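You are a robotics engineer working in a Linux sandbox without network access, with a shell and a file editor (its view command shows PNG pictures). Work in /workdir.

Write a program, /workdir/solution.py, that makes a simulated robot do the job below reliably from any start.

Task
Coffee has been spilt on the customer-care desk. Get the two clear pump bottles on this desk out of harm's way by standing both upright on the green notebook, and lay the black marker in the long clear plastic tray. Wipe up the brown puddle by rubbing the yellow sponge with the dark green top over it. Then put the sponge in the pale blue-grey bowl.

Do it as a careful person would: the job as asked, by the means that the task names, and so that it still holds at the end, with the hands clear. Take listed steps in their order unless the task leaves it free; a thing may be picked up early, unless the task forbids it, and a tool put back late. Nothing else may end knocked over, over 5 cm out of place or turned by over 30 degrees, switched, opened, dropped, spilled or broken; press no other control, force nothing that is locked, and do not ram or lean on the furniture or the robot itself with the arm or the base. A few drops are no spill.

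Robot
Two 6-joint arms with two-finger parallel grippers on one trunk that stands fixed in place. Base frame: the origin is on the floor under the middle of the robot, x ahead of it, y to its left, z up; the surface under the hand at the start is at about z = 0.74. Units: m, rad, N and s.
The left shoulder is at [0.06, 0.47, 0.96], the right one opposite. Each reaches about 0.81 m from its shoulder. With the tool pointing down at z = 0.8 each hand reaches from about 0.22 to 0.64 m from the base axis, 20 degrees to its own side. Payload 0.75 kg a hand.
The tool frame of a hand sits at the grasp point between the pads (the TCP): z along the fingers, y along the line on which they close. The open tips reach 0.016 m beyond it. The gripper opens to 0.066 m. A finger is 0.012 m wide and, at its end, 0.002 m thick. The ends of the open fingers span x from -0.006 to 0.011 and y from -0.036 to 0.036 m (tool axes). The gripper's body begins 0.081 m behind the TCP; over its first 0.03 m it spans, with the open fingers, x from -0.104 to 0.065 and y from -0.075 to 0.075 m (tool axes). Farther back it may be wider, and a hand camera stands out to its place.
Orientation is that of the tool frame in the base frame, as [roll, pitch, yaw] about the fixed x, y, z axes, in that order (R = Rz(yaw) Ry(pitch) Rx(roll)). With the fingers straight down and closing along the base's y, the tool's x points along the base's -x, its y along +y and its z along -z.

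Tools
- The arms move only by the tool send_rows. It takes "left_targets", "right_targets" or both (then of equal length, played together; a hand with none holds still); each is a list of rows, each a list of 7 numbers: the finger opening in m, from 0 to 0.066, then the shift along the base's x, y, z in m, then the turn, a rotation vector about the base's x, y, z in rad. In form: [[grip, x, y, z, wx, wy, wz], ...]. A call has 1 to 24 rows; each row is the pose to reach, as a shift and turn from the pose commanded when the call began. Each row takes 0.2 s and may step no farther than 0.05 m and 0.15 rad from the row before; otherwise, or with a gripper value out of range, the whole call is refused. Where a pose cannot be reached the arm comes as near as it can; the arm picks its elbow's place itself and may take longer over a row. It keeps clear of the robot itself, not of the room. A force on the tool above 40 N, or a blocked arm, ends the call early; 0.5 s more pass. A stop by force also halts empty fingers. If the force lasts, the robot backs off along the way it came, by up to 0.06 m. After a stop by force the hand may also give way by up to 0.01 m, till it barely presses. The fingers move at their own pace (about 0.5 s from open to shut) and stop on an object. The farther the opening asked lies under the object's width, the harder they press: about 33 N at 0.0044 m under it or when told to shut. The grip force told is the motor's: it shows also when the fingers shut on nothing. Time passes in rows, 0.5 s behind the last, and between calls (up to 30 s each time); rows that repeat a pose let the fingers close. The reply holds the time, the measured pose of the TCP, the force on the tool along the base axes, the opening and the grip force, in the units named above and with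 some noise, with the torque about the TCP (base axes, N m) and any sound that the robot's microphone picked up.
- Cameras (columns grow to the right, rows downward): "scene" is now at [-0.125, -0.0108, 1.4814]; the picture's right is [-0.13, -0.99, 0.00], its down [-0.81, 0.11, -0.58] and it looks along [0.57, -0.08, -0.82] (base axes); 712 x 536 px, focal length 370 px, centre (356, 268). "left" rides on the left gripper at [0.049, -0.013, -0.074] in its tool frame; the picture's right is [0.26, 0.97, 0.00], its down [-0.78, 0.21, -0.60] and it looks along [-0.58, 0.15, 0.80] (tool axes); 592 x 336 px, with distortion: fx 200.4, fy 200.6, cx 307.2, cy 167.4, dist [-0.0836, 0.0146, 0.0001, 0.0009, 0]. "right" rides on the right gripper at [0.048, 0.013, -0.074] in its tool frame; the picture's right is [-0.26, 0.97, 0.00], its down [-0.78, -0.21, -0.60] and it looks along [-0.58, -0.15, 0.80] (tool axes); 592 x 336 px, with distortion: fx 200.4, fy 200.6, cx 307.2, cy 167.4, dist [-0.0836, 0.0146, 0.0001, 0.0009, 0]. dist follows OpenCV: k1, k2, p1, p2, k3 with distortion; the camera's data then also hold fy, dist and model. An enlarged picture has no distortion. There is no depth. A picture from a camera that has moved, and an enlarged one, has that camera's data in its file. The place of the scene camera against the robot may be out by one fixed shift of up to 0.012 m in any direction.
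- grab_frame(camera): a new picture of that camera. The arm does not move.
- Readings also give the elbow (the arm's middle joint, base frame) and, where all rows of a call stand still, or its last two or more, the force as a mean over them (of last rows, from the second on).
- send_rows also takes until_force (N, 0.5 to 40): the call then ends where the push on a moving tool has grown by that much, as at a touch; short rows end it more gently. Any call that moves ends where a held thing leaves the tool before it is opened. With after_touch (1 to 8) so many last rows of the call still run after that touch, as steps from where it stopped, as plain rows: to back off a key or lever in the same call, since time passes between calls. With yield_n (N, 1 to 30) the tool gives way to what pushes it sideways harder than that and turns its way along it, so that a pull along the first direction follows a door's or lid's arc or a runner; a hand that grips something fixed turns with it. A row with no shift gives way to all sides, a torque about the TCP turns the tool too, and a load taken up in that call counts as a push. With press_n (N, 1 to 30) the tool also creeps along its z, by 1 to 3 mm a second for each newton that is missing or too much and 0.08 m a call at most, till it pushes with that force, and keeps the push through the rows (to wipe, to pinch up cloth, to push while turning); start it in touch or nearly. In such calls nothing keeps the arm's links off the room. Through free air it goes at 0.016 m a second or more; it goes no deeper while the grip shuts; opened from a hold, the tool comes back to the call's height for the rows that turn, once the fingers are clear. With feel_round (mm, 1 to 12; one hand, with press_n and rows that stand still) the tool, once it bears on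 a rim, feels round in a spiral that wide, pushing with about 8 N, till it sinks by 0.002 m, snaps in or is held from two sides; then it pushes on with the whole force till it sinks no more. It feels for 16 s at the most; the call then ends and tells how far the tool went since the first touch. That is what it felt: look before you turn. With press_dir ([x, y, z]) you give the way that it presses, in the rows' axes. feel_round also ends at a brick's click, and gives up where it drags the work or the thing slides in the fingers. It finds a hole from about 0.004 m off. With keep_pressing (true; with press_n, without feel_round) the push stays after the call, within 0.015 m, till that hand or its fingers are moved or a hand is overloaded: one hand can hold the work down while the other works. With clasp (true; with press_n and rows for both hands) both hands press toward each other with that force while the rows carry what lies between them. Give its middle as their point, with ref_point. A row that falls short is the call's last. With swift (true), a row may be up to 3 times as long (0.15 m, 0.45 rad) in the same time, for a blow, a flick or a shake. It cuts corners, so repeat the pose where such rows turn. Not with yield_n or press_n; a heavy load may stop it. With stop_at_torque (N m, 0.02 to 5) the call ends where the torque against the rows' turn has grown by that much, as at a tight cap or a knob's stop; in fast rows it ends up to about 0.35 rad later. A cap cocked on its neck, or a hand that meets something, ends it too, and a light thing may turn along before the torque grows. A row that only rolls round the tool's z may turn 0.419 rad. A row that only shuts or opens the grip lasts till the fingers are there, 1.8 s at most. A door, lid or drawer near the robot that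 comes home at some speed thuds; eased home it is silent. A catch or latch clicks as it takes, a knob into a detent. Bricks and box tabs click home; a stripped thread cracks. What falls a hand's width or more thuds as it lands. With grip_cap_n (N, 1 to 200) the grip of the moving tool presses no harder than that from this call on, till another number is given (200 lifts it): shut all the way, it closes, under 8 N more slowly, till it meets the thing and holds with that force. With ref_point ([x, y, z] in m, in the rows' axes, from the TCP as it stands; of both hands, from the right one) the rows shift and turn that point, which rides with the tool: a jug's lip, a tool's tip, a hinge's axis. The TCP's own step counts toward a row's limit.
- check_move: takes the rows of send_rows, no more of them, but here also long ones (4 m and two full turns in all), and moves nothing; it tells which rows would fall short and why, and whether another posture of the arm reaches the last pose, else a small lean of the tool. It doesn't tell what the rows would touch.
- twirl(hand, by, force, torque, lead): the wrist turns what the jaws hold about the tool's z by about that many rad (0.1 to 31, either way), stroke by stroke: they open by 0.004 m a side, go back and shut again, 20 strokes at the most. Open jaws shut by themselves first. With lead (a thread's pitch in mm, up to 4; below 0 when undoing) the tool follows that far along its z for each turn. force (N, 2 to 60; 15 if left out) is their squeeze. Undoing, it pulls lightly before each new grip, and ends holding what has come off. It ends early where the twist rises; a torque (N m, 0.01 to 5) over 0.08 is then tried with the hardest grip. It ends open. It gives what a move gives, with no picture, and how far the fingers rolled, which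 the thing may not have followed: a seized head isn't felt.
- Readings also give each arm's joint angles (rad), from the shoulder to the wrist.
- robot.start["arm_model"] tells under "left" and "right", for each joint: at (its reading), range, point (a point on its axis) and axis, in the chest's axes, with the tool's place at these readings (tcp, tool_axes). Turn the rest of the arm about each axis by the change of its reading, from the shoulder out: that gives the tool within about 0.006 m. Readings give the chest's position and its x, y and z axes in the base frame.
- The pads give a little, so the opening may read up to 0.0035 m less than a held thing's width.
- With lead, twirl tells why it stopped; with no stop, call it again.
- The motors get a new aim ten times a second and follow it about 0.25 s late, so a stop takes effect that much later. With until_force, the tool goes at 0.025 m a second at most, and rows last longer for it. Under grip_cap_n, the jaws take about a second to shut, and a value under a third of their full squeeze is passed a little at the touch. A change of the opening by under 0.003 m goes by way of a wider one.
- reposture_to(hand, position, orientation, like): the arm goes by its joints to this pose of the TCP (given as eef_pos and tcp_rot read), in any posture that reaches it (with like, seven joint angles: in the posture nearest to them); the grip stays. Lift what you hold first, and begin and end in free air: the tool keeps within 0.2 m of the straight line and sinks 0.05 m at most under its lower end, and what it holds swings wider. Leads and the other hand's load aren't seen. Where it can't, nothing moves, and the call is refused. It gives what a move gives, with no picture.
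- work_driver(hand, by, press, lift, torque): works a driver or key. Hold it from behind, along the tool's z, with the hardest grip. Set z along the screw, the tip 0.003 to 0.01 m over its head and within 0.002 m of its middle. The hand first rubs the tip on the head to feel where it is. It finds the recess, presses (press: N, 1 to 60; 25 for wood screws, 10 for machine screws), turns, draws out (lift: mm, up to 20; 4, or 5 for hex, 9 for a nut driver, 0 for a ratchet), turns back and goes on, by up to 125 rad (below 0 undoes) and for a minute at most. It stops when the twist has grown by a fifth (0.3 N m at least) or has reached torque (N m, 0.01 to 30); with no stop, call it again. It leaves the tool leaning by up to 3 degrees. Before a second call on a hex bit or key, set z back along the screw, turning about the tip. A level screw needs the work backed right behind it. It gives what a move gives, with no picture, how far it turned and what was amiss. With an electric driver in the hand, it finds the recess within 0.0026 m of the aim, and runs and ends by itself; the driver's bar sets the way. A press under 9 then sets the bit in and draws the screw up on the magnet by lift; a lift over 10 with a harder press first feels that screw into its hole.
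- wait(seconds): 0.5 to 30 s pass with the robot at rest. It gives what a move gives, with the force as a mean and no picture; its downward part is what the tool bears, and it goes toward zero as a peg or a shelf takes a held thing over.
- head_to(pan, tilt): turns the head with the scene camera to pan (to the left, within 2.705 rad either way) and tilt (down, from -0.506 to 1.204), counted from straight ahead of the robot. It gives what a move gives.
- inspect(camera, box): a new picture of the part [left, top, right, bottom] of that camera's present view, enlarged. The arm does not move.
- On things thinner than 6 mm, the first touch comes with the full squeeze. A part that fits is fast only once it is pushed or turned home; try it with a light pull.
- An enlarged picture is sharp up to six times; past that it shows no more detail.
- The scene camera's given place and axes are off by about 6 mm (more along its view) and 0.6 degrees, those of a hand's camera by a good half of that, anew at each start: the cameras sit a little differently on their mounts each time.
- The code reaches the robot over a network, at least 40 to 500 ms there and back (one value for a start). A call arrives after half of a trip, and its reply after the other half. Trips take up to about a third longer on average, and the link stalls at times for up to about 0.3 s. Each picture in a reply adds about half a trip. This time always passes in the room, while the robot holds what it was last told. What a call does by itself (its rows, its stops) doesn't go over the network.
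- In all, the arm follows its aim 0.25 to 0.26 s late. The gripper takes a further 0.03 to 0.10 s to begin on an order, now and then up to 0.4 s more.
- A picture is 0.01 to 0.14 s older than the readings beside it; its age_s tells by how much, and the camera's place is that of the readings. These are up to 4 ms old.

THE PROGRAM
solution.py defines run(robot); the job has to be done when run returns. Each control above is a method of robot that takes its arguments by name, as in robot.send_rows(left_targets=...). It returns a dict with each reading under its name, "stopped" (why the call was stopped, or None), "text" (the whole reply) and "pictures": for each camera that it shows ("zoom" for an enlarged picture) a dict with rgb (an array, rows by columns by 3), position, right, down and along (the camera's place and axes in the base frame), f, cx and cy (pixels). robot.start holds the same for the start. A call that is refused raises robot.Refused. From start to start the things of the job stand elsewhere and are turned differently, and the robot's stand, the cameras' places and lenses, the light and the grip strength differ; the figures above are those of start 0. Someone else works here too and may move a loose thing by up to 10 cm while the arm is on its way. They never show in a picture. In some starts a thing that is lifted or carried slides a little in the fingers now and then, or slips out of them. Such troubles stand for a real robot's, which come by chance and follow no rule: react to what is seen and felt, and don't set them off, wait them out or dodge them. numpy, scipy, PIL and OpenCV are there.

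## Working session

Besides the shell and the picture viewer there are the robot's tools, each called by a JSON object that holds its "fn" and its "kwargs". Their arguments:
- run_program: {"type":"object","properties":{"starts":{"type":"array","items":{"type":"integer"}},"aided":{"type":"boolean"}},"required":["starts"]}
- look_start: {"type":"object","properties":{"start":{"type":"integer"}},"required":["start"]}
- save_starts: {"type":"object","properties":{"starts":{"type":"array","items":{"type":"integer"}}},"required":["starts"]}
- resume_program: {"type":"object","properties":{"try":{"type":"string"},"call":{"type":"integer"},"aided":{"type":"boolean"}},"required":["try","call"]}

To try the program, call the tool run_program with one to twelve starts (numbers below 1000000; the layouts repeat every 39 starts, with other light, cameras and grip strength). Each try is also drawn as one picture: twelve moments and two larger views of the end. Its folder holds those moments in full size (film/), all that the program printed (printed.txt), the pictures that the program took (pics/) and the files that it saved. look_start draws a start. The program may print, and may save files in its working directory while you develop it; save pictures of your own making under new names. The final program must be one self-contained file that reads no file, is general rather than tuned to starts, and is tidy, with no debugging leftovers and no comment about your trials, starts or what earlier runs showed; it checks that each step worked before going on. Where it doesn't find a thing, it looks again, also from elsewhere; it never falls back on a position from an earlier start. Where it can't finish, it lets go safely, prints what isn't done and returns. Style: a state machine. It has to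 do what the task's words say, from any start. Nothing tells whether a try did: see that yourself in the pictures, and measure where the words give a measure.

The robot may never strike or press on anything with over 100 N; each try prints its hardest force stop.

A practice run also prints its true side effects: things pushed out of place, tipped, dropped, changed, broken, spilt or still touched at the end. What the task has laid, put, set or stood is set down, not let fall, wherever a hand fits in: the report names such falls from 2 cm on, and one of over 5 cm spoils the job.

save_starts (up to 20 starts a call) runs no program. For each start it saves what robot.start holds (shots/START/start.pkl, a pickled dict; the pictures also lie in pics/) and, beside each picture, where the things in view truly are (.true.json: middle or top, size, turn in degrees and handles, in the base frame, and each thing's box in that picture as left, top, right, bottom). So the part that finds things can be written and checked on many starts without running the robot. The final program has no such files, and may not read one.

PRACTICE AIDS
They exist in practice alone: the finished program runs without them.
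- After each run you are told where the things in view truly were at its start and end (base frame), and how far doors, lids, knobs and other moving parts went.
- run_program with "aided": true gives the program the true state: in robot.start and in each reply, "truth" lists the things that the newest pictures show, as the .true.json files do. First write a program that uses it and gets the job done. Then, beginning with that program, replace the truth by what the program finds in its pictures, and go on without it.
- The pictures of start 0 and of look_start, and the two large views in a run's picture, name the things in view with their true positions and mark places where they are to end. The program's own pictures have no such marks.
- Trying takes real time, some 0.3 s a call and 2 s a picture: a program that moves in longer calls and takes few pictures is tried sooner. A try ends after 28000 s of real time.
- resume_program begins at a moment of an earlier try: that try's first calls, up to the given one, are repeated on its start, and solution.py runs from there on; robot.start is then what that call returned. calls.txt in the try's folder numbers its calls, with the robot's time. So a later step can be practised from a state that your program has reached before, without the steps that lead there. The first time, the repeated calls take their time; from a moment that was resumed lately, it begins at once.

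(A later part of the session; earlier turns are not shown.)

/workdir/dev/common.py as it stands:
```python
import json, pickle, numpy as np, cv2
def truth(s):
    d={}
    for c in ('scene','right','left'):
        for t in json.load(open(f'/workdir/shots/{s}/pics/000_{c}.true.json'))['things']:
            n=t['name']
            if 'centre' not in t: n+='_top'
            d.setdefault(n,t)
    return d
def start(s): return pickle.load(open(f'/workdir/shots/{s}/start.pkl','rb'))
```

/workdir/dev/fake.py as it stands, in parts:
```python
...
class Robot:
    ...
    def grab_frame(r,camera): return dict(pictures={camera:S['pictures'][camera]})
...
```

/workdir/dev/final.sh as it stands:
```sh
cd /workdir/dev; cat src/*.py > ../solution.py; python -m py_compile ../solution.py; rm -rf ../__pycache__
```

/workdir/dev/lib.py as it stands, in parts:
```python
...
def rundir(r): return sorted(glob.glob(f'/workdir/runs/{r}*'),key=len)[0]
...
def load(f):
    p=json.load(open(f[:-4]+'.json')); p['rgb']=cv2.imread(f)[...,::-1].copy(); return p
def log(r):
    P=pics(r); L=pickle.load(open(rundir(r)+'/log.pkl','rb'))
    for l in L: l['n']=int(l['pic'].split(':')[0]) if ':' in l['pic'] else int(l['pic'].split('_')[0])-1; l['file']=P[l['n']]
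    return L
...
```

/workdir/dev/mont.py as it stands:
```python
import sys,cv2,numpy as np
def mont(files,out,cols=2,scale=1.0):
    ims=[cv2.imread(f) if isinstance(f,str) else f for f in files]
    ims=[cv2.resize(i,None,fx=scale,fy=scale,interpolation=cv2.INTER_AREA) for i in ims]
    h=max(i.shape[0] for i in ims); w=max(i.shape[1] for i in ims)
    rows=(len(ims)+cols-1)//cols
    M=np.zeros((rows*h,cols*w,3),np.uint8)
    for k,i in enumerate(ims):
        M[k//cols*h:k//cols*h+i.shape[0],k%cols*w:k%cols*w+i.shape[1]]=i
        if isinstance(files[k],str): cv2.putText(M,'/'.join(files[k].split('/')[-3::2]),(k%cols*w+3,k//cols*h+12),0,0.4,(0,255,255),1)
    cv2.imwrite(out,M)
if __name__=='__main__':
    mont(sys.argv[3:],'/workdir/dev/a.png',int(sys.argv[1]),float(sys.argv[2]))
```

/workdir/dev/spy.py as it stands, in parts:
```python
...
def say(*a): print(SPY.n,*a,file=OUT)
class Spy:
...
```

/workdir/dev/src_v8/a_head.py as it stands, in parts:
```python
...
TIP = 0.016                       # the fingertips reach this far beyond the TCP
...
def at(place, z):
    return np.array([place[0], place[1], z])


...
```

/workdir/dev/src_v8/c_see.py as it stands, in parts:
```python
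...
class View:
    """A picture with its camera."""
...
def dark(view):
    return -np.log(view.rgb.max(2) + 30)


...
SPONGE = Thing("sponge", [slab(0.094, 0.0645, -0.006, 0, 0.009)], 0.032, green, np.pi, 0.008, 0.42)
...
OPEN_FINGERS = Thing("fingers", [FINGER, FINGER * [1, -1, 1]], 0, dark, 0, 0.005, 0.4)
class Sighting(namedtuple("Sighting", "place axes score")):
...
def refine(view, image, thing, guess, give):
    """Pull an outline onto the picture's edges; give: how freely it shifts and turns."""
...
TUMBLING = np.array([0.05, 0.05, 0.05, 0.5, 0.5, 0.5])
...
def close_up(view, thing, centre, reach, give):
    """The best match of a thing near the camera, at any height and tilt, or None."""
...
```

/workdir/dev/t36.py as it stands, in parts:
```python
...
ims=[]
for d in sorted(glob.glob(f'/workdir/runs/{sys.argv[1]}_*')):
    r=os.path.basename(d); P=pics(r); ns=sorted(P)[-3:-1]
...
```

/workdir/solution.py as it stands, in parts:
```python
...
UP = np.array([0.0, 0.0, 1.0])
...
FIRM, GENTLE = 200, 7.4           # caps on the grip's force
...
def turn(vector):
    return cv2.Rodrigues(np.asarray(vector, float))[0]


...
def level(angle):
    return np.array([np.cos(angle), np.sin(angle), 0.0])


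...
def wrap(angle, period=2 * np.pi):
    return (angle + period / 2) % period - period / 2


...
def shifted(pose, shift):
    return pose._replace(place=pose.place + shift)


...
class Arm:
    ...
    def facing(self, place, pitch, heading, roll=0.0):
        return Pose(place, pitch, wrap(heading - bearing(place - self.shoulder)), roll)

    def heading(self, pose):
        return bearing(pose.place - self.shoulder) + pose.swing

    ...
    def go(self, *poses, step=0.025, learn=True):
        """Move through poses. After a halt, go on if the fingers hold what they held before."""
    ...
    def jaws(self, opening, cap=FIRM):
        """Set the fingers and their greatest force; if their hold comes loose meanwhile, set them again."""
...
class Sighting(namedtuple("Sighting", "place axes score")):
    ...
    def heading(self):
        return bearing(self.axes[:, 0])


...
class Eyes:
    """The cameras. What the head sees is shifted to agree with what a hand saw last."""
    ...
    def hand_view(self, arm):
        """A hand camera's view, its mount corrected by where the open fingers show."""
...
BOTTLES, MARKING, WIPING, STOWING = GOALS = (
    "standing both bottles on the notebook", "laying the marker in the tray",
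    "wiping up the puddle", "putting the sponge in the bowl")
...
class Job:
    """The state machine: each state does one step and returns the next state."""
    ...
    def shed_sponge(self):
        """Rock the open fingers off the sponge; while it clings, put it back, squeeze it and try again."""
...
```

```bash
cd /workdir/dev; cat > t50.py <<'EOF'
from lib import *
MT={s:pickle.load(open(f'mount_{s}.pkl','rb')) for s in('left','right')}
def tool(f):
    p=json.load(open(f[:-4]+'.json')); side=f[:-4].split('_')[-1]; m,o=MT[side]
    R=np.array([p['right'],p['down'],p['along']]).T@m.T; return side,np.array(p['position'])-R@o,R
if __name__=='__main__':
  for run in sys.argv[1:]:
    for d in sorted(glob.glob(f'/workdir/runs/{run}_*')):
        for f in sorted(glob.glob(d+'/pics/*_[lr]*t.png')):
            side,p,R=tool(f)
            if abs(R[2,1])>0.25 and p[2]<0.81:
                v=View(load(f))
                fit=refine(v,dark(v),OPEN_FINGERS,Sighting(p,R,0),np.array([.005]*3+[0]*3)); v.eye=v.eye+p-fit.place
                s=close_up(v,SPONGE,at(p,0.772),(0.024,0.024,0.008),TUMBLING)
                if not s: print(os.path.basename(d),'none'); continue
                first=-np.sign(R[2,1]); A=s.axes*([1,1,1] if s.axes[:,1]@R[:,1]>0 else [-1,-1,1])
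                t1=(p+R@[.003,first*.033,TIP]-s.place)@A; 
                print(os.path.basename(d),side[0],'first%+d'%first,'f%.2f s%.2f'%(fit.score,s.score),'along %5.1f out %5.1f depth %5.1f'%(t1[0]*1e3,t1[1]*first*1e3-32.5,-t1[2]*1e3),'skew %5.1f'%np.degrees(np.arcsin(R[:,0]@A[:,1])),'lean %4.1f'%abs(np.degrees(np.arcsin(R[:,1]@A[:,2]))),'tilt %5.1f'%np.degrees(first*A[2,1]),'pitch %3.0f'%np.degrees(np.arcsin(R[2,0])),'z %.3f'%s.place[2])
EOF
python t50.py 039 040 041 046 047
```

```text
039_start103 r first-1 f0.58 s0.96 along  -0.7 out  -0.7 depth   9.8 skew   1.6 lean 19.6 tilt   0.0 pitch  -9 z 0.772
039_start106 r first+1 f0.61 s0.96 along   0.7 out   1.2 depth  11.2 skew  -0.9 lean 22.6 tilt   2.9 pitch   0 z 0.772
039_start112 l first-1 f0.63 s0.96 along   2.0 out   0.7 depth   4.4 skew   9.1 lean 20.6 tilt   1.3 pitch -28 z 0.773
039_start113 r first-1 f0.57 s0.96 along   0.8 out  -0.5 depth   8.3 skew   0.3 lean 22.3 tilt   2.4 pitch   0 z 0.768
039_start114 l first-1 f0.56 s0.96 along   1.5 out   0.0 depth  11.8 skew   0.9 lean 20.0 tilt   0.4 pitch  -0 z 0.774
039_start115 r first+1 f0.52 s0.75 along  -4.9 out   1.1 depth   5.2 skew   0.8 lean 19.2 tilt  -0.8 pitch  -9 z 0.767
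039_start116 r first-1 f0.58 s0.96 along  -3.9 out   0.3 depth   9.2 skew   0.9 lean 18.1 tilt  -1.7 pitch  -0 z 0.773
039_start117 r first+1 f0.51 s0.96 along   1.1 out  -0.7 depth  10.8 skew  -0.9 lean 21.1 tilt   1.0 pitch  -9 z 0.775
039_start118 r first-1 f0.64 s0.88 along   2.2 out  -0.0 depth   4.7 skew   6.9 lean 18.4 tilt  -1.4 pitch -19 z 0.772
039_start119 r first+1 f0.50 s0.96 along  -1.2 out   0.2 depth   7.9 skew  -5.9 lean 18.5 tilt  -1.5 pitch -19 z 0.774
040_start106 r first+1 f0.59 s0.96 along   1.4 out   1.4 depth  10.7 skew  -0.4 lean 22.4 tilt   2.6 pitch   0 z 0.771
040_start120 r first+1 f0.52 s0.96 along   0.7 out   1.4 depth   4.3 skew  -0.8 lean 23.5 tilt   3.7 pitch  -9 z 0.766
040_start121 r first-1 f0.65 s0.86 along   2.8 out  -1.1 depth   4.5 skew   6.0 lean 21.5 tilt   1.5 pitch -19 z 0.771
040_start122 r first-1 f0.60 s0.91 along   8.4 out   1.2 depth   5.5 skew   2.1 lean 21.4 tilt   1.7 pitch   0 z 0.765
040_start123 r first+1 f0.51 s0.93 along  -0.3 out   1.3 depth   8.2 skew   0.0 lean 20.5 tilt   0.3 pitch   0 z 0.770
040_start124 r first+1 f0.55 s0.96 along   1.0 out   1.1 depth   5.7 skew  -4.1 lean 19.6 tilt   0.1 pitch -10 z 0.770
040_start125 r first+1 f0.54 s0.96 along   0.0 out   0.6 depth   9.4 skew   2.2 lean 20.2 tilt  -0.1 pitch  -0 z 0.771
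040_start126 r first+1 f0.50 s0.84 along   4.3 out   0.3 depth  10.4 skew  -1.4 lean 20.6 tilt   0.6 pitch  -0 z 0.773
040_start127 r first-1 f0.62 s0.96 along   0.2 out  -0.9 depth   9.0 skew  -0.8 lean 20.3 tilt  -0.0 pitch  -0 z 0.772
040_start128 r first-1 f0.63 s0.96 along   2.8 out  -1.1 depth   7.8 skew   2.6 lean 20.0 tilt  -0.0 pitch  -0 z 0.770
040_start129 r first+1 f0.44 s0.96 along  -2.3 out   0.1 depth   8.5 skew  -2.1 lean 22.9 tilt   3.0 pitch  -9 z 0.770
040_start130 r first-1 f0.61 s0.96 along  -2.6 out  -1.2 depth  10.8 skew  -1.3 lean 18.7 tilt  -1.2 pitch  -0 z 0.775
041_start1000 r first-1 f0.58 s0.96 along  -2.1 out  -0.0 depth   8.1 skew   3.2 lean 19.8 tilt  -0.3 pitch  -9 z 0.772
041_start1001 l first+1 f0.41 s0.89 along   3.9 out   1.9 depth  14.6 skew  -8.5 lean 19.9 tilt   0.0 pitch -28 z 0.784
041_start1002 r first+1 f0.60 s0.96 along  -1.8 out   0.6 depth  10.5 skew  -4.5 lean 19.7 tilt  -0.1 pitch -19 z 0.774
041_start1003 r first+1 f0.53 s0.96 along   4.9 out   0.9 depth  11.9 skew  -4.0 lean 19.2 tilt  -0.6 pitch  -9 z 0.776
041_start1004 l first-1 f0.66 s0.83 along  -0.5 out   0.2 depth   7.6 skew   5.6 lean 16.6 tilt  -3.0 pitch -19 z 0.776
041_start1005 r first-1 f0.58 s0.96 along  -3.0 out  -0.0 depth   9.7 skew   6.6 lean 22.7 tilt   2.9 pitch -19 z 0.776
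041_start1006 r first+1 f0.50 s0.88 along   5.9 out  -0.3 depth  10.0 skew  -1.4 lean 22.6 tilt   3.0 pitch   0 z 0.770
041_start1007 r first-1 f0.65 s0.96 along  -3.9 out   0.2 depth   6.0 skew   2.9 lean 21.5 tilt   1.8 pitch  -9 z 0.768
041_start1008 r first-1 f0.56 s0.96 along  -2.6 out  -0.9 depth   9.7 skew  -1.3 lean 19.4 tilt  -0.7 pitch   0 z 0.772
041_start1009 l first+1 f0.40 s0.87 along  -0.9 out  -0.2 depth   3.8 skew  -6.8 lean 14.3 tilt  -5.3 pitch -28 z 0.776
041_start1010 r first-1 f0.53 s0.85 along   4.3 out  -1.1 depth   8.0 skew   1.4 lean 22.0 tilt   2.5 pitch  -0 z 0.770
041_start1011 l first-1 f0.61 s0.90 along   1.4 out   0.3 depth  10.7 skew  -0.3 lean 19.5 tilt   0.0 pitch  -0 z 0.775
046_start1012 r first-1 f0.54 s0.78 along  -1.8 out   0.1 depth   1.7 skew   5.7 lean 20.2 tilt   0.5 pitch -19 z 0.766
046_start1012 r first+1 f0.58 s0.78 along  -2.3 out  -0.3 depth   5.0 skew  -0.9 lean 19.9 tilt   0.2 pitch  -9 z 0.769
046_start1013 r first-1 f0.56 s0.96 along  -4.5 out  -0.7 depth  13.6 skew   0.2 lean 18.3 tilt  -1.7 pitch   0 z 0.775
046_start1014 r first-1 f0.55 s0.96 along   0.6 out  -0.7 depth  10.2 skew   0.9 lean 22.1 tilt   2.4 pitch  -9 z 0.774
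046_start1015 r first-1 f0.65 s0.80 along   2.6 out  -0.6 depth   3.3 skew   6.6 lean 18.7 tilt  -1.5 pitch -19 z 0.772
046_start1016 r first+1 f0.48 s0.96 along  -1.7 out   1.9 depth   6.7 skew  -4.2 lean 18.8 tilt  -1.3 pitch -19 z 0.773
046_start1017 r first+1 f0.56 s0.96 along  -0.5 out   1.0 depth   7.9 skew  -1.6 lean 23.0 tilt   3.2 pitch  -9 z 0.767
046_start1018 r first-1 f0.64 s0.93 along   3.1 out  -1.0 depth   6.1 skew   6.3 lean 22.1 tilt   2.1 pitch -19 z 0.771
046_start1019 r first+1 f0.55 s0.96 along  -2.6 out  -0.2 depth   8.7 skew   1.5 lean 18.9 tilt  -1.2 pitch  -0 z 0.771
046_start1020 r first+1 f0.48 s0.96 along   1.8 out   0.9 depth   8.0 skew  -1.4 lean 20.4 tilt   0.4 pitch   0 z 0.771
046_start1021 r first+1 f0.56 s0.96 along   2.1 out   1.5 depth   9.3 skew  -3.7 lean 20.0 tilt  -0.0 pitch  -9 z 0.770
046_start1022 r first+1 f0.54 s0.96 along   1.0 out   2.1 depth   5.1 skew   1.6 lean 19.0 tilt  -1.1 pitch   0 z 0.768
046_start1023 r first+1 f0.52 s0.96 along   2.1 out   0.2 depth   7.5 skew  -2.9 lean 18.2 tilt  -1.7 pitch  -9 z 0.774
047_start1024 r first-1 f0.61 s0.96 along  -0.7 out  -0.6 depth   8.3 skew  -0.5 lean 20.1 tilt  -0.1 pitch   0 z 0.772
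047_start1025 r first-1 f0.62 s0.96 along   1.0 out  -1.1 depth  10.1 skew   0.3 lean 20.5 tilt   0.7 pitch   0 z 0.771
047_start1026 r first+1 f0.40 s0.96 along  -0.9 out  -5.6 depth  11.9 skew  -1.1 lean 23.4 tilt   3.5 pitch  -9 z 0.773
047_start1027 r first-1 f0.63 s0.96 along  -3.6 out  -0.7 depth  10.4 skew  -1.5 lean 18.3 tilt  -1.5 pitch  -0 z 0.773
047_start1028 r first-1 f0.56 s0.96 along  -5.5 out   0.1 depth  11.9 skew   4.3 lean 15.7 tilt  -4.2 pitch -19 z 0.779
047_start1029 r first-1 f0.60 s0.94 along  -1.5 out   0.1 depth   5.3 skew   6.3 lean 20.3 tilt   0.4 pitch -19 z 0.773
047_start1030 r first-1 f0.61 s0.96 along  -1.5 out  -0.8 depth  11.2 skew  -0.7 lean 19.3 tilt  -0.6 pitch   0 z 0.774
047_start1031 r first+1 f0.63 s0.96 along  -1.7 out   0.3 depth   6.1 skew  -3.8 lean 19.9 tilt  -0.2 pitch  -9 z 0.771
047_start1032 r first-1 f0.59 s0.91 along   4.5 out  -0.5 depth   5.0 skew   0.7 lean 23.1 tilt   3.3 pitch  -0 z 0.764
047_start1033 r first-1 f0.61 s0.84 along   6.0 out  -1.0 depth   4.2 skew   1.4 lean 22.9 tilt   3.2 pitch   0 z 0.763
047_start1034 r first-1 f0.63 s0.96 along  -1.1 out   0.1 depth   7.8 skew   2.3 lean 20.4 tilt   0.5 pitch -10 z 0.772
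047_start1035 r first+1 f0.53 s0.96 along  -0.9 out   1.6 depth  10.7 skew   1.8 lean 20.4 tilt   0.4 pitch   0 z 0.770
```

```bash
cd /workdir/dev; cat > probe_g.py <<'EOF'


def run(robot):
    global SPY
    SPY=Spy(robot); r=SPY
    job=Job(r); arm=job.arm=job.arms[1]
    def show(tag):
        x=r.grab_frame(camera='right')
        print(tag,arm.place,'gap',arm.gap,arm.squeeze,SPY.T['sponge']['centre'],[c[2] for c in SPY.T['sponge']['corners']])
    show('before')
    p=arm.pose; side=level(arm.heading(p)+np.pi/2)
    for k in (0.006,0.012):
        arm.go(shifted(p,side*k),step=0.005,learn=False); show('drag')
    arm.go(shifted(p,side*k-UP*0.006),step=0.005,learn=False); show('deeper')
    arm.jaws(0.0,GENTLE); show('shut')
    arm.go(shifted(arm.pose,UP*0.025),step=0.01); show('lift')
EOF
cat src/*.py spy.py probe_g.py > ../solution.py
```

```text
(no output)
```

{"fn": "resume_program", "kwargs": {"try": "047_start1033", "call": 154, "aided": true}}

```text
start 1033: the program ran to its end; ended at 294 s after 12 calls; force stops 0; side effects: sponge tipped; sponge is still touched; sponge was laid on the spill, not wiped over it; picture: runs/049_start1033/film.png
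truly, at the start (base frame, m): front sanitizer bottle middle [0.467, -0.032, 0.835], turned -144.0 degrees; notebook middle [0.288, 0.099, 0.746], turned 21.0 degrees; back sanitizer bottle middle [0.624, -0.134, 0.831], turned -23.0 degrees; marker middle [0.43, -0.333, 0.749], turned -180.0 degrees; acrylic pen tray top [0.353, -0.43, 0.743], turned -180.0 degrees; sponge middle [0.251, -0.094, 0.756]; plastic bowl middle [0.293, -0.274, 0.768], turned 32.0 degrees; mug middle [0.54, 0.63, 0.787], turned 20.0 degrees; coaching phone speaker key middle [0.591, 0.731, 0.78], slid to 0.0 (shut 0.0, open 0.002); coaching phone mute key middle [0.608, 0.731, 0.801], slid to 0.0 (shut 0.0, open 0.002); coaching phone hold key middle [0.626, 0.731, 0.823], slid to 0.0 (shut 0.0, open 0.002); coaching phone hash key middle [0.591, 0.765, 0.78], slid to 0.0 (shut 0.0, open 0.002); coaching phone nine key middle [0.603, 0.765, 0.795], slid to 0.0 (shut 0.0, open 0.002); coaching phone six key middle [0.615, 0.765, 0.809], slid to 0.0 (shut 0.0, open 0.002); coaching phone three key middle [0.626, 0.765, 0.823], slid to 0.0 (shut 0.0, open 0.002); coaching phone zero key middle [0.591, 0.786, 0.78], slid to 0.0 (shut 0.0, open 0.002)
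truly, at the end (base frame, m): front sanitizer bottle middle [0.255, 0.173, 0.848], turned -137.0 degrees; notebook middle [0.288, 0.099, 0.746], turned 21.0 degrees; back sanitizer bottle middle [0.326, 0.087, 0.844], turned 15.0 degrees; marker middle [0.365, -0.433, 0.753], turned 85.0 degrees; acrylic pen tray top [0.353, -0.433, 0.743], turned 177.0 degrees; sponge middle [0.243, -0.075, 0.8]; plastic bowl middle [0.293, -0.274, 0.768], turned 32.0 degrees; back sanitizer bottle pump middle [0.33, 0.088, 0.955], slid to -0.0 (shut 0.0, open 0.013); front sanitizer bottle pump middle [0.255, 0.177, 0.963], slid to -0.0 (shut 0.0, open 0.013); extension card middle [0.51, 0.16, 0.74], turned -94.0 degrees; marker cap middle [0.318, -0.428, 0.754], turned 85.0 degrees; mug middle [0.54, 0.63, 0.787], turned 20.0 degrees; acrylic pen tray middle [0.353, -0.433, 0.764], turned 177.0 degrees; ticket card middle [0.52, 0.32, 0.74], turned -87.0 degrees; coaching phone hold key middle [0.626, 0.731, 0.823], slid to 0.0 (shut 0.0, open 0.002); coaching phone mute key middle [0.608, 0.731, 0.801], slid to 0.0 (shut 0.0, open 0.002)
truly, parts that move: coaching phone speaker key slides from 0 (shut) to 2 (open) mm: 0 at the start, 0 to 0 on the way, 0 at the end; coaching phone mute key slides from 0 (shut) to 2 (open) mm: 0 at the start, 0 to 0 on the way, 0 at the end; coaching phone hold key slides from 0 (shut) to 2 (open) mm: 0 at the start, 0 to 0 on the way, 0 at the end; coaching phone hash key slides from 0 (shut) to 2 (open) mm: 0 at the start, 0 to 0 on the way, 0 at the end; coaching phone nine key slides from 0 (shut) to 2 (open) mm: 0 at the start, 0 to 0 on the way, 0 at the end; coaching phone six key slides from 0 (shut) to 2 (open) mm: 0 at the start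, 0 to 0 on the way, 0 at the end; coaching phone three key slides from 0 (shut) to 2 (open) mm: 0 at the start, 0 to 0 on the way, 0 at the end; coaching phone zero key slides from 0 (shut) to 2 (open) mm: 0 at the start, 0 to 0 on the way, 0 at the end
before [ 0.2447 -0.0691  0.7667] gap 0.0659 0.0 [0.241, -0.083, 0.76] [0.757, 0.754, 0.766, 0.768]
drag [ 0.2378 -0.0706  0.7549] gap 0.0659 0.1 [0.246, -0.086, 0.773] [0.753, 0.754, 0.792, 0.791]
drag [ 0.236  -0.0691  0.7546] gap 0.0659 0.1 [0.245, -0.085, 0.773] [0.753, 0.754, 0.792, 0.791]
deeper [ 0.2345 -0.0682  0.7549] gap 0.0659 0.1 [0.245, -0.085, 0.773] [0.753, 0.754, 0.792, 0.791]
shut [ 0.235  -0.0671  0.7559] gap 0.0262 4.5 [0.242, -0.077, 0.773] [0.793, 0.755, 0.792, 0.753]
lift [ 0.2365 -0.0642  0.7832] gap 0.0262 5.0 [0.243, -0.075, 0.8] [0.82, 0.819, 0.82, 0.78]
```

```bash
cd /workdir/dev; sh final.sh; cat > pa.py <<'EOF'
from lib import *
F=sorted(glob.glob(rundir(sys.argv[1])+'/pics/*_[lr]*t.png'))
F=[f for f in F if not os.path.basename(f).startswith('000')]
mont([cv2.imread(f)[:260,100:480] for f in F],'a.png',int(sys.argv[2]),float(sys.argv[3]))
EOF
python pa.py 049 3 1
```

```text
(no output)
```

View /workdir/dev/a.png

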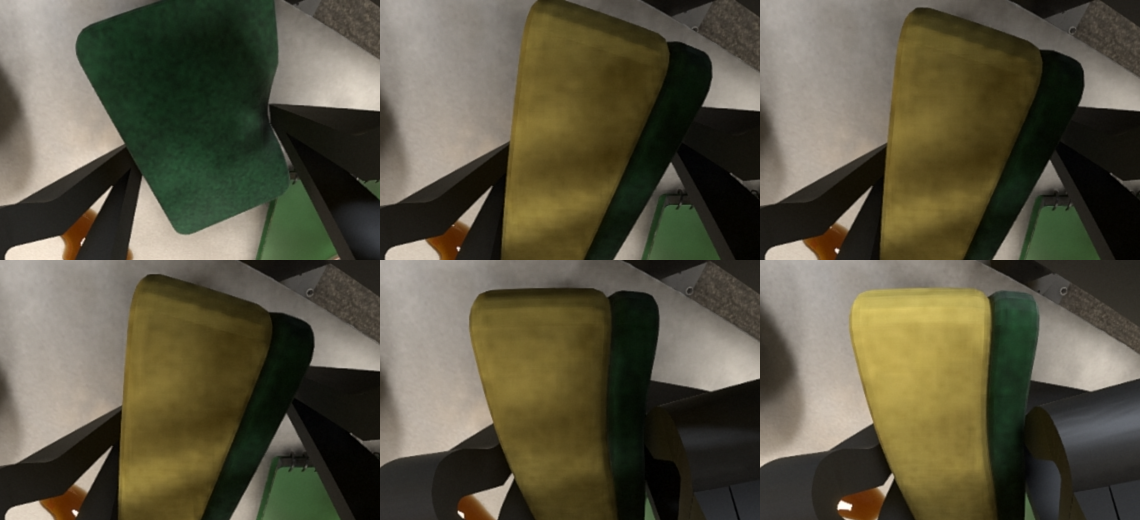

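```bash
cd /workdir/dev; cat > probe_loop.py <<'EOF'


class Loop(Job):
    n=0; home=None
    def decide(self):
        self.goal=WIPING; self.tries.clear(); self.n+=1
        for a in self.arms: a.setbacks.clear()
        if self.home is None: self.home=self.eyes[SPONGE]
        return self.fetch_sponge if self.n<=8 else None
    def note(self,tag):
        a=self.arm; v=self.eyes.hand_view(a)
        LOG.append(dict(pic=v.pic,eye=v.eye,thing=tag,cycle=self.n,place=a.place,axes=a.axes,gap=a.gap,squeeze=a.squeeze,T=SPY.T.get('sponge'),side=a.side))
        say('NOTE',self.n,tag,a.gap,a.squeeze,SPY.T['sponge'])
    def lift_sponge(self):
        self.note('open')
        try: Job.lift_sponge(self)
        finally: self.note('lifted')
        return self.back
    def back(self):
        arm=self.arm; desk=self.grasp.place[2]
        h=arm.heading(arm.pose); h+=wrap(self.home.heading-h,np.pi)+np.random.RandomState(self.n).uniform(-.25,.25)
        pose=arm.facing(at(self.home.place,desk+0.02),self.grasp.pitch,h)
        arm.go(pose); arm.go(shifted(pose,-UP*0.02),step=.01,learn=False)
        self.eyes[SPONGE]=Sighting(self.home.place,turn(UP*h),1)
        self.shed_sponge()
        return self.decide
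def run(robot):
    global SPY
    SPY=Spy(robot)
    Eyes.disturbed=lambda s,*a:False
    try: Loop(SPY).run()
    finally: pickle.dump(LOG,open('log.pkl','wb'))
EOF
cat src/*.py spy.py probe_loop.py > ../solution.py
```

```text
(no output)
```

{"fn": "run_program", "kwargs": {"starts": [1033,1002,1012,1032], "aided": true}}

```text
start 1033: the program ran to its end; ended at 536 s after 233 calls; force stops 0; side effects: sponge tipped; sponge was laid on the spill, not wiped over it; picture: runs/050_start1033/film.png
truly, at the start (base frame, m): front sanitizer bottle middle [0.467, -0.032, 0.835], turned -144.0 degrees; notebook middle [0.288, 0.099, 0.746], turned 21.0 degrees; back sanitizer bottle middle [0.624, -0.134, 0.831], turned -23.0 degrees; marker middle [0.43, -0.333, 0.749], turned -180.0 degrees; acrylic pen tray top [0.353, -0.43, 0.743], turned -180.0 degrees; sponge middle [0.251, -0.094, 0.756]; plastic bowl middle [0.293, -0.274, 0.768], turned 32.0 degrees; mug middle [0.54, 0.63, 0.787], turned 20.0 degrees; coaching phone speaker key middle [0.591, 0.731, 0.78], slid to 0.0 (shut 0.0, open 0.002); coaching phone mute key middle [0.608, 0.731, 0.801], slid to 0.0 (shut 0.0, open 0.002); coaching phone hold key middle [0.626, 0.731, 0.823], slid to 0.0 (shut 0.0, open 0.002); coaching phone hash key middle [0.591, 0.765, 0.78], slid to 0.0 (shut 0.0, open 0.002); coaching phone nine key middle [0.603, 0.765, 0.795], slid to 0.0 (shut 0.0, open 0.002); coaching phone six key middle [0.615, 0.765, 0.809], slid to 0.0 (shut 0.0, open 0.002); coaching phone three key middle [0.626, 0.765, 0.823], slid to 0.0 (shut 0.0, open 0.002); coaching phone zero key middle [0.591, 0.786, 0.78], slid to 0.0 (shut 0.0, open 0.002)
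truly, at the end (base frame, m): front sanitizer bottle middle [0.467, -0.032, 0.835], turned -144.0 degrees; notebook middle [0.288, 0.099, 0.746], turned 21.0 degrees; back sanitizer bottle middle [0.624, -0.134, 0.831], turned -23.0 degrees; marker middle [0.43, -0.333, 0.749], turned -180.0 degrees; acrylic pen tray top [0.353, -0.43, 0.743], turned -180.0 degrees; sponge middle [0.26, -0.114, 0.773]; plastic bowl middle [0.293, -0.274, 0.768], turned 32.0 degrees; acrylic pen tray middle [0.353, -0.43, 0.764], turned -180.0 degrees; marker cap middle [0.429, -0.38, 0.75], turned -180.0 degrees; mug middle [0.54, 0.63, 0.787], turned 20.0 degrees; control key middle [0.541, -0.434, 0.754], slid to 0.0 (shut 0.0, open 0.003); function key middle [0.561, -0.448, 0.754], slid to 0.0 (shut 0.0, open 0.003); shift key middle [0.56, -0.424, 0.755], slid to 0.0 (shut 0.0, open 0.003); alt key middle [0.58, -0.461, 0.754], slid to 0.0 (shut 0.0, open 0.003); caps key middle [0.566, -0.406, 0.756], slid to 0.0 (shut 0.0, open 0.003); letter z key middle [0.585, -0.441, 0.755], slid to 0.0 (shut 0.0, open 0.003)
truly, parts that move: coaching phone speaker key slides from 0 (shut) to 2 (open) mm: 0 at the start, 0 to 0 on the way, 0 at the end; coaching phone mute key slides from 0 (shut) to 2 (open) mm: 0 at the start, 0 to 0 on the way, 0 at the end; coaching phone hold key slides from 0 (shut) to 2 (open) mm: 0 at the start, 0 to 0 on the way, 0 at the end; coaching phone hash key slides from 0 (shut) to 2 (open) mm: 0 at the start, 0 to 0 on the way, 0 at the end; coaching phone nine key slides from 0 (shut) to 2 (open) mm: 0 at the start, 0 to 0 on the way, 0 at the end; coaching phone six key slides from 0 (shut) to 2 (open) mm: 0 at the start, 0 to 0 on the way, 0 at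 the end; coaching phone three key slides from 0 (shut) to 2 (open) mm: 0 at the start, 0 to 0 on the way, 0 at the end; coaching phone zero key slides from 0 (shut) to 2 (open) mm: 0 at the start, 0 to 0 on the way, 0 at the end
Setback in lift_sponge: the fingers do not hold the sponge well
Setback in survey: not to be seen: sponge
Setback in survey: not to be seen: sponge
Setback in survey: not to be seen: sponge
Setback in survey: not to be seen: sponge
Not done: wiping up the puddle; putting the sponge in the bowl

start 1002: the program ran to its end; ended at 492 s after 214 calls; force stops 0; side effects: none; picture: runs/050_start1002/film.png
truly, at the start (base frame, m): front sanitizer bottle middle [0.564, 0.069, 0.835], turned 179.0 degrees; notebook middle [0.353, 0.266, 0.746], turned 177.0 degrees; back sanitizer bottle middle [0.61, -0.05, 0.831], turned 81.0 degrees; marker middle [0.53, -0.233, 0.749], turned -180.0 degrees; acrylic pen tray top [0.452, -0.33, 0.743], turned 180.0 degrees; sponge middle [0.339, 0.007, 0.756]; plastic bowl middle [0.384, -0.172, 0.768], turned 105.0 degrees; front sanitizer bottle pump middle [0.567, 0.072, 0.95], slid to -0.0 (shut 0.0, open 0.013); back sanitizer bottle pump middle [0.61, -0.046, 0.942], slid to -0.0 (shut 0.0, open 0.013); acrylic pen tray middle [0.452, -0.33, 0.764], turned 180.0 degrees; marker cap middle [0.529, -0.281, 0.75], turned -180.0 degrees; extension card middle [0.61, 0.26, 0.74], turned -94.0 degrees; control key middle [0.641, -0.334, 0.754], slid to 0.0 (shut 0.0, open 0.003); caps key middle [0.666, -0.306, 0.756], slid to 0.0 (shut 0.0, open 0.003); shift key middle [0.659, -0.324, 0.755], slid to 0.0 (shut 0.0, open 0.003); tab key middle [0.675, -0.289, 0.757], slid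 to 0.0 (shut 0.0, open 0.003)
truly, at the end (base frame, m): front sanitizer bottle middle [0.564, 0.069, 0.835], turned 179.0 degrees; notebook middle [0.353, 0.266, 0.746], turned 177.0 degrees; back sanitizer bottle middle [0.61, -0.05, 0.831], turned 81.0 degrees; marker middle [0.53, -0.233, 0.749], turned -180.0 degrees; acrylic pen tray top [0.452, -0.33, 0.743], turned 180.0 degrees; sponge middle [0.349, 0.013, 0.756]; plastic bowl middle [0.384, -0.172, 0.768], turned 105.0 degrees; front sanitizer bottle pump middle [0.567, 0.072, 0.95], slid to -0.0 (shut 0.0, open 0.013); back sanitizer bottle pump middle [0.61, -0.046, 0.942], slid to -0.0 (shut 0.0, open 0.013); marker cap middle [0.529, -0.281, 0.75], turned -180.0 degrees; acrylic pen tray middle [0.452, -0.33, 0.764], turned 180.0 degrees; extension card middle [0.61, 0.26, 0.74], turned -94.0 degrees; escape key middle [0.694, -0.252, 0.759], slid to 0.0 (shut 0.0, open 0.003); tick key middle [0.682, -0.27, 0.758], slid to 0.0 (shut 0.0, open 0.003)
truly, parts that move: front sanitizer bottle pump slides from 0 (shut) to 13 (open) mm: -0 at the start, -0 to -0 on the way, -0 at the end; back sanitizer bottle pump slides from 0 (shut) to 13 (open) mm: -0 at the start, -0 to -0 on the way, -0 at the end; control key slides from 0 (shut) to 3 (open) mm: 0 at the start, 0 to 0 on the way, 0 at the end; caps key slides from 0 (shut) to 3 (open) mm: 0 at the start, 0 to 0 on the way, 0 at the end; shift key slides from 0 (shut) to 3 (open) mm: 0 at the start, 0 to 0 on the way, 0 at the end; tab key slides from 0 (shut) to 3 (open) mm: 0 at the start, 0 to 0 on the way, 0 at the end; tick key slides from 0 (shut) to 3 (open) mm: 0 at the start, 0 to 0 on the way, 0 at the end; escape key slides from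 0 (shut) to 3 (open) mm: 0 at the start, 0 to 0 on the way, 0 at the end

start 1012: the program ran to its end; ended at 426 s after 204 calls; force stops 0; side effects: none; picture: runs/050_start1012/film.png
truly, at the start (base frame, m): front sanitizer bottle middle [0.585, 0.002, 0.835], turned -46.0 degrees; notebook middle [0.418, 0.104, 0.746], turned 90.0 degrees; back sanitizer bottle middle [0.66, -0.105, 0.831], turned -28.0 degrees; marker middle [0.53, -0.283, 0.749], turned -180.0 degrees; acrylic pen tray top [0.453, -0.38, 0.743], turned -180.0 degrees; sponge middle [0.375, -0.039, 0.756]; plastic bowl middle [0.39, -0.195, 0.768], turned -178.0 degrees; acrylic pen tray middle [0.453, -0.38, 0.764], turned -180.0 degrees; marker cap middle [0.529, -0.33, 0.75], turned -180.0 degrees; back sanitizer bottle pump middle [0.664, -0.107, 0.942], slid to -0.0 (shut 0.0, open 0.013); front sanitizer bottle pump middle [0.581, 0.002, 0.95], slid to -0.0 (shut 0.0, open 0.013); control key middle [0.641, -0.384, 0.754], slid to 0.0 (shut 0.0, open 0.003); caps key middle [0.666, -0.356, 0.756], slid to 0.0 (shut 0.0, open 0.003); tick key middle [0.682, -0.32, 0.758], slid to 0.0 (shut 0.0, open 0.003); tab key middle [0.675, -0.338, 0.757], slid to 0.0 (shut 0.0, open 0.003); shift key middle [0.66, -0.374, 0.755], slid to 0.0 (shut 0.0, open 0.003)
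truly, at the end (base frame, m): front sanitizer bottle middle [0.585, 0.002, 0.835], turned -46.0 degrees; notebook middle [0.419, 0.106, 0.746], turned 90.0 degrees; back sanitizer bottle middle [0.66, -0.105, 0.831], turned -28.0 degrees; marker middle [0.53, -0.283, 0.749], turned -180.0 degrees; acrylic pen tray top [0.453, -0.38, 0.743], turned -180.0 degrees; sponge middle [0.376, -0.025, 0.756]; plastic bowl middle [0.39, -0.195, 0.768], turned -178.0 degrees; front sanitizer bottle pump middle [0.581, 0.002, 0.95], slid to -0.0 (shut 0.0, open 0.013); back sanitizer bottle pump middle [0.664, -0.107, 0.942], slid to -0.0 (shut 0.0, open 0.013); marker cap middle [0.529, -0.33, 0.75], turned -180.0 degrees; acrylic pen tray middle [0.453, -0.38, 0.764], turned -180.0 degrees; extension card middle [0.61, 0.21, 0.74], turned -94.0 degrees
truly, parts that move: back sanitizer bottle pump slides from 0 (shut) to 13 (open) mm: -0 at the start, -0 to -0 on the way, -0 at the end; front sanitizer bottle pump slides from 0 (shut) to 13 (open) mm: -0 at the start, -0 to -0 on the way, -0 at the end; control key slides from 0 (shut) to 3 (open) mm: 0 at the start, 0 to 0 on the way, 0 at the end; caps key slides from 0 (shut) to 3 (open) mm: 0 at the start, 0 to 0 on the way, 0 at the end; tick key slides from 0 (shut) to 3 (open) mm: 0 at the start, 0 to 0 on the way, 0 at the end; tab key slides from 0 (shut) to 3 (open) mm: 0 at the start, 0 to 0 on the way, 0 at the end; shift key slides from 0 (shut) to 3 (open) mm: 0 at the start, 0 to 0 on the way, 0 at the end; escape key slides from 0 (shut) to 3 (open) mm: 0 at the start, 0 to 0 on the way, 0 at the end

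start 1032: the program ran to its end; ended at 429 s after 205 calls; force stops 0; side effects: none; picture: runs/050_start1032/film.png
truly, at the start (base frame, m): front sanitizer bottle middle [0.508, -0.04, 0.835], turned 163.0 degrees; notebook middle [0.326, 0.122, 0.746], turned 63.0 degrees; back sanitizer bottle middle [0.633, -0.119, 0.831], turned 29.0 degrees; marker middle [0.43, -0.333, 0.749], turned -180.0 degrees; acrylic pen tray top [0.353, -0.43, 0.743], turned -180.0 degrees; sponge middle [0.262, -0.07, 0.756]; plastic bowl middle [0.3, -0.248, 0.768], turned -9.0 degrees; marker cap middle [0.429, -0.38, 0.75], turned -180.0 degrees; mug middle [0.54, 0.63, 0.787], turned 20.0 degrees; back sanitizer bottle pump middle [0.636, -0.117, 0.942], slid to -0.0 (shut 0.0, open 0.013); acrylic pen tray middle [0.353, -0.43, 0.764], turned -180.0 degrees; front sanitizer bottle pump middle [0.512, -0.038, 0.95], slid to -0.0 (shut 0.0, open 0.013); tick key middle [0.582, -0.37, 0.758], slid to 0.0 (shut 0.0, open 0.003); tab key middle [0.575, -0.388, 0.757], slid to 0.0 (shut 0.0, open 0.003); caps key middle [0.566, -0.406, 0.756], slid to 0.0 (shut 0.0, open 0.003); control key middle [0.541, -0.434, 0.754], slid to 0.0 (shut 0.0, open 0.003)
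truly, at the end (base frame, m): front sanitizer bottle middle [0.508, -0.04, 0.835], turned 163.0 degrees; notebook middle [0.326, 0.122, 0.746], turned 63.0 degrees; back sanitizer bottle middle [0.633, -0.119, 0.831], turned 29.0 degrees; marker middle [0.43, -0.333, 0.749], turned -180.0 degrees; sponge middle [0.251, -0.076, 0.756]; plastic bowl middle [0.3, -0.248, 0.768], turned -9.0 degrees; front sanitizer bottle pump middle [0.512, -0.038, 0.95], slid to -0.0 (shut 0.0, open 0.013); marker cap middle [0.429, -0.38, 0.75], turned -180.0 degrees; extension card middle [0.51, 0.16, 0.74], turned -94.0 degrees; mug middle [0.54, 0.63, 0.787], turned 20.0 degrees; acrylic pen tray middle [0.353, -0.43, 0.764], turned -180.0 degrees; back sanitizer bottle pump middle [0.636, -0.117, 0.942], slid to -0.0 (shut 0.0, open 0.013); ticket card middle [0.52, 0.32, 0.74], turned -87.0 degrees; coaching phone hold key middle [0.626, 0.731, 0.823], slid to 0.0 (shut 0.0, open 0.002); coaching phone mute key middle [0.608, 0.731, 0.801], slid to 0.0 (shut 0.0, open 0.002)
truly, parts that move: back sanitizer bottle pump slides from 0 (shut) to 13 (open) mm: -0 at the start, -0 to -0 on the way, -0 at the end; front sanitizer bottle pump slides from 0 (shut) to 13 (open) mm: -0 at the start, -0 to -0 on the way, -0 at the end; tick key slides from 0 (shut) to 3 (open) mm: 0 at the start, 0 to 0 on the way, 0 at the end; tab key slides from 0 (shut) to 3 (open) mm: 0 at the start, 0 to 0 on the way, 0 at the end; caps key slides from 0 (shut) to 3 (open) mm: 0 at the start, 0 to 0 on the way, 0 at the end; control key slides from 0 (shut) to 3 (open) mm: 0 at the start, 0 to 0 on the way, 0 at the end; escape key slides from 0 (shut) to 3 (open) mm: 0 at the start, 0 to 0 on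 the way, 0 at the end; function key slides from 0 (shut) to 3 (open) mm: 0 at the start, 0 to 0 on the way, 0 at the end
```

```bash
cd /workdir/dev; sh final.sh; cat > lp.py <<'EOF'
from lib import *
ims=[]
for d in sorted(glob.glob(f'/workdir/runs/{sys.argv[1]}_*')):
    r=os.path.basename(d); print(r,end=': ')
    for l in log(r):
        if l['thing']==sys.argv[2]:
            z=[c[2] for c in l['T'].get('corners',[[0,0,0]])]
            print('%d:%.0f/%.1f/%.0f'%(l['cycle'],l['gap']*1e3,l['squeeze'],np.ptp(z)*1e3),end=' ')
            im=cv2.imread(l['file'])[:280,110:490].copy(); cv2.putText(im,f"{r[9:]} {l['cycle']}",(3,270),0,1,(0,255,255),2); ims.append(im)
    print()
mont(ims,'a.png',8,.5)
EOF
python lp.py 050 open
```

```text
050_start1002: 1:66/0.1/26 2:66/0.0/26 3:66/0.0/14 4:66/0.1/26 5:66/0.1/26 6:66/0.3/14 7:66/0.0/26 8:66/0.0/26 
050_start1012: 1:66/0.1/26 2:66/0.0/0 3:66/0.1/26 4:66/0.0/26 5:66/0.0/25 6:66/0.0/26 7:66/0.0/25 8:66/0.0/26 
050_start1032: 1:66/0.0/26 2:66/0.0/26 3:66/0.0/26 4:66/0.1/26 5:66/0.1/26 6:66/0.0/26 7:66/0.0/26 8:66/0.0/26 
050_start1033: 1:66/0.1/26 2:66/0.1/39 
```

View /workdir/dev/a.png

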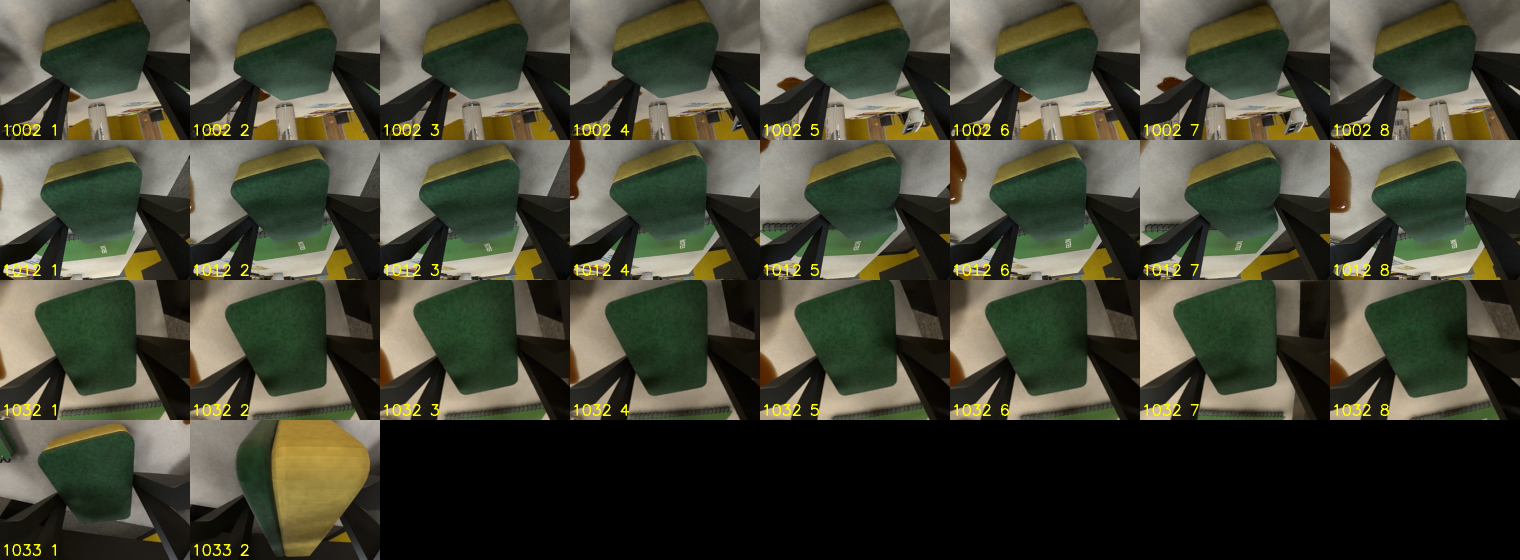

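```bash
cd /workdir/dev; cat src/*.py | diff - ../solution.py && cmp ../solution.py solution_046.py && echo clean; python lp.py 050 lifted; grep -n -E 'STATE|see|NOTE|SETBACK|jaws' ../runs/050_start1033/out.txt | cut -c1-170 | sed -n 1,45p
```

```text
clean
050_start1002: 1:42/6.6/3 2:41/6.1/3 3:41/6.3/1 4:40/5.6/2 5:41/5.4/1 6:41/6.3/2 7:41/6.4/2 8:41/5.7/2 
050_start1012: 1:47/5.0/1 2:44/4.8/1 3:47/4.4/1 4:43/4.4/1 5:42/4.5/22 6:44/3.8/1 7:42/3.9/23 8:45/4.4/2 
050_start1032: 1:47/4.5/25 2:47/4.0/1 3:47/4.4/26 4:47/4.8/26 5:47/4.5/26 6:48/4.4/25 7:48/4.6/26 8:49/4.1/0 
050_start1033: 1:44/4.6/0 2:25/5.0/39 
1:0 STATE begin t=0 cpu 0
4:6 STATE survey t=10 cpu 1
13:10 STATE fetch_sponge t=12 cpu 16
15:13  see 013:right sponge 0.73 [ 0.2573 -0.0835  0.7624] h40 tilt1.2 [ 6. 11.  6.]
17:15  see 015:right sponge 0.96 [ 0.2525 -0.0848  0.7621] h40 tilt2.1 [2. 9. 6.]
19:17  see 017:right sponge 0.96 [ 0.2506 -0.0845  0.7626] h40 tilt2.0 [-0.  9.  7.]
24:21  see 021:right sponge 0.92 [ 0.2557 -0.0878  0.7655] h39 tilt4.2 [-0. 14. 10.]
26:24 NOTE 1 open 0.0659 0.1 {'name': 'sponge', 'centre': [0.258, -0.103, 0.756], 'corners': [[0.238, -0.153, 0.769], [0.312, -0.103, 0.743], [0.278, -0.053, 0.743], [0.2
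27:24 STATE lift_sponge t=58 cpu 17
28:25  jaws 0.0 gap 0.0454 5.1
30:27  jaws 0.0 gap 0.0435 4.6
31:28 NOTE 1 lifted 0.0435 4.6 {'name': 'sponge', 'centre': [0.259, -0.102, 0.78], 'corners': [[0.24, -0.153, 0.767], [0.312, -0.104, 0.767], [0.277, -0.052, 0.767], [0.2
34:30 STATE shed_sponge t=68 cpu 17
35:31  jaws 0.066 gap 0.0658 0.1
37:35  see 035:right sponge 0.96 [ 0.2469 -0.1002  0.7636] h37 tilt4.7 [2. 9. 8.]
39:36 STATE fetch_sponge t=88 cpu 18
41:38  see 038:right sponge 0.89 [ 0.2518 -0.0998  0.761 ] h37 tilt2.0 [7. 9. 5.]
43:40  see 040:right sponge 0.96 [ 0.2462 -0.1003  0.7621] h37 tilt2.2 [1. 9. 6.]
45:42  see 042:right sponge 0.96 [ 0.2451 -0.1003  0.7629] h37 tilt2.1 [0. 9. 7.]
50:45  see 045:right sponge 0.84 [ 0.2458 -0.0945  0.7651] h38 tilt4.2 [ 1. 14.  9.]
52:48 NOTE 2 open 0.0658 0.1 {'name': 'sponge', 'centre': [0.263, -0.122, 0.773], 'corners': [[0.225, -0.152, 0.753], [0.312, -0.12, 0.754], [0.302, -0.091, 0.792], [0.21
53:48 STATE lift_sponge t=109 cpu 19
54:49  jaws 0.0 gap 0.0253 5.0
55:49 SETBACK Setback('the fingers do not hold the sponge well')
56:50 NOTE 2 lifted 0.0253 5.0 {'name': 'sponge', 'centre': [0.26, -0.116, 0.773], 'corners': [[0.224, -0.151, 0.753], [0.307, -0.109, 0.791], [0.295, -0.082, 0.792], [0.
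57:50 STATE recover t=113 cpu 19
63:55 STATE shed_sponge t=122 cpu 19
64:56  jaws 0.066 gap 0.0657 0.1
66:60  see 060:right sponge
74:67  jaws 0.046 gap 0.0459 0.0
75:68  jaws 0.066 gap 0.0659 0.2
77:72  see 072:right sponge
85:79  jaws 0.046 gap 0.0459 0.1
86:80  jaws 0.066 gap 0.0659 0.0
88:84  see 084:right sponge
96:91  jaws 0.046 gap 0.0459 0.0
97:92  jaws 0.066 gap 0.0659 0.1
99:96  see 096:right sponge
107:103  jaws 0.046 gap 0.0459 0.0
108:104  jaws 0.066 gap 0.0659 0.1
110:108  see 108:right sponge
118:115  jaws 0.046 gap 0.0459 0.0
119:116  jaws 0.066 gap 0.0659 0.0
121:120  see 120:right sponge
129:127  jaws 0.046 gap 0.0459 0.1
```

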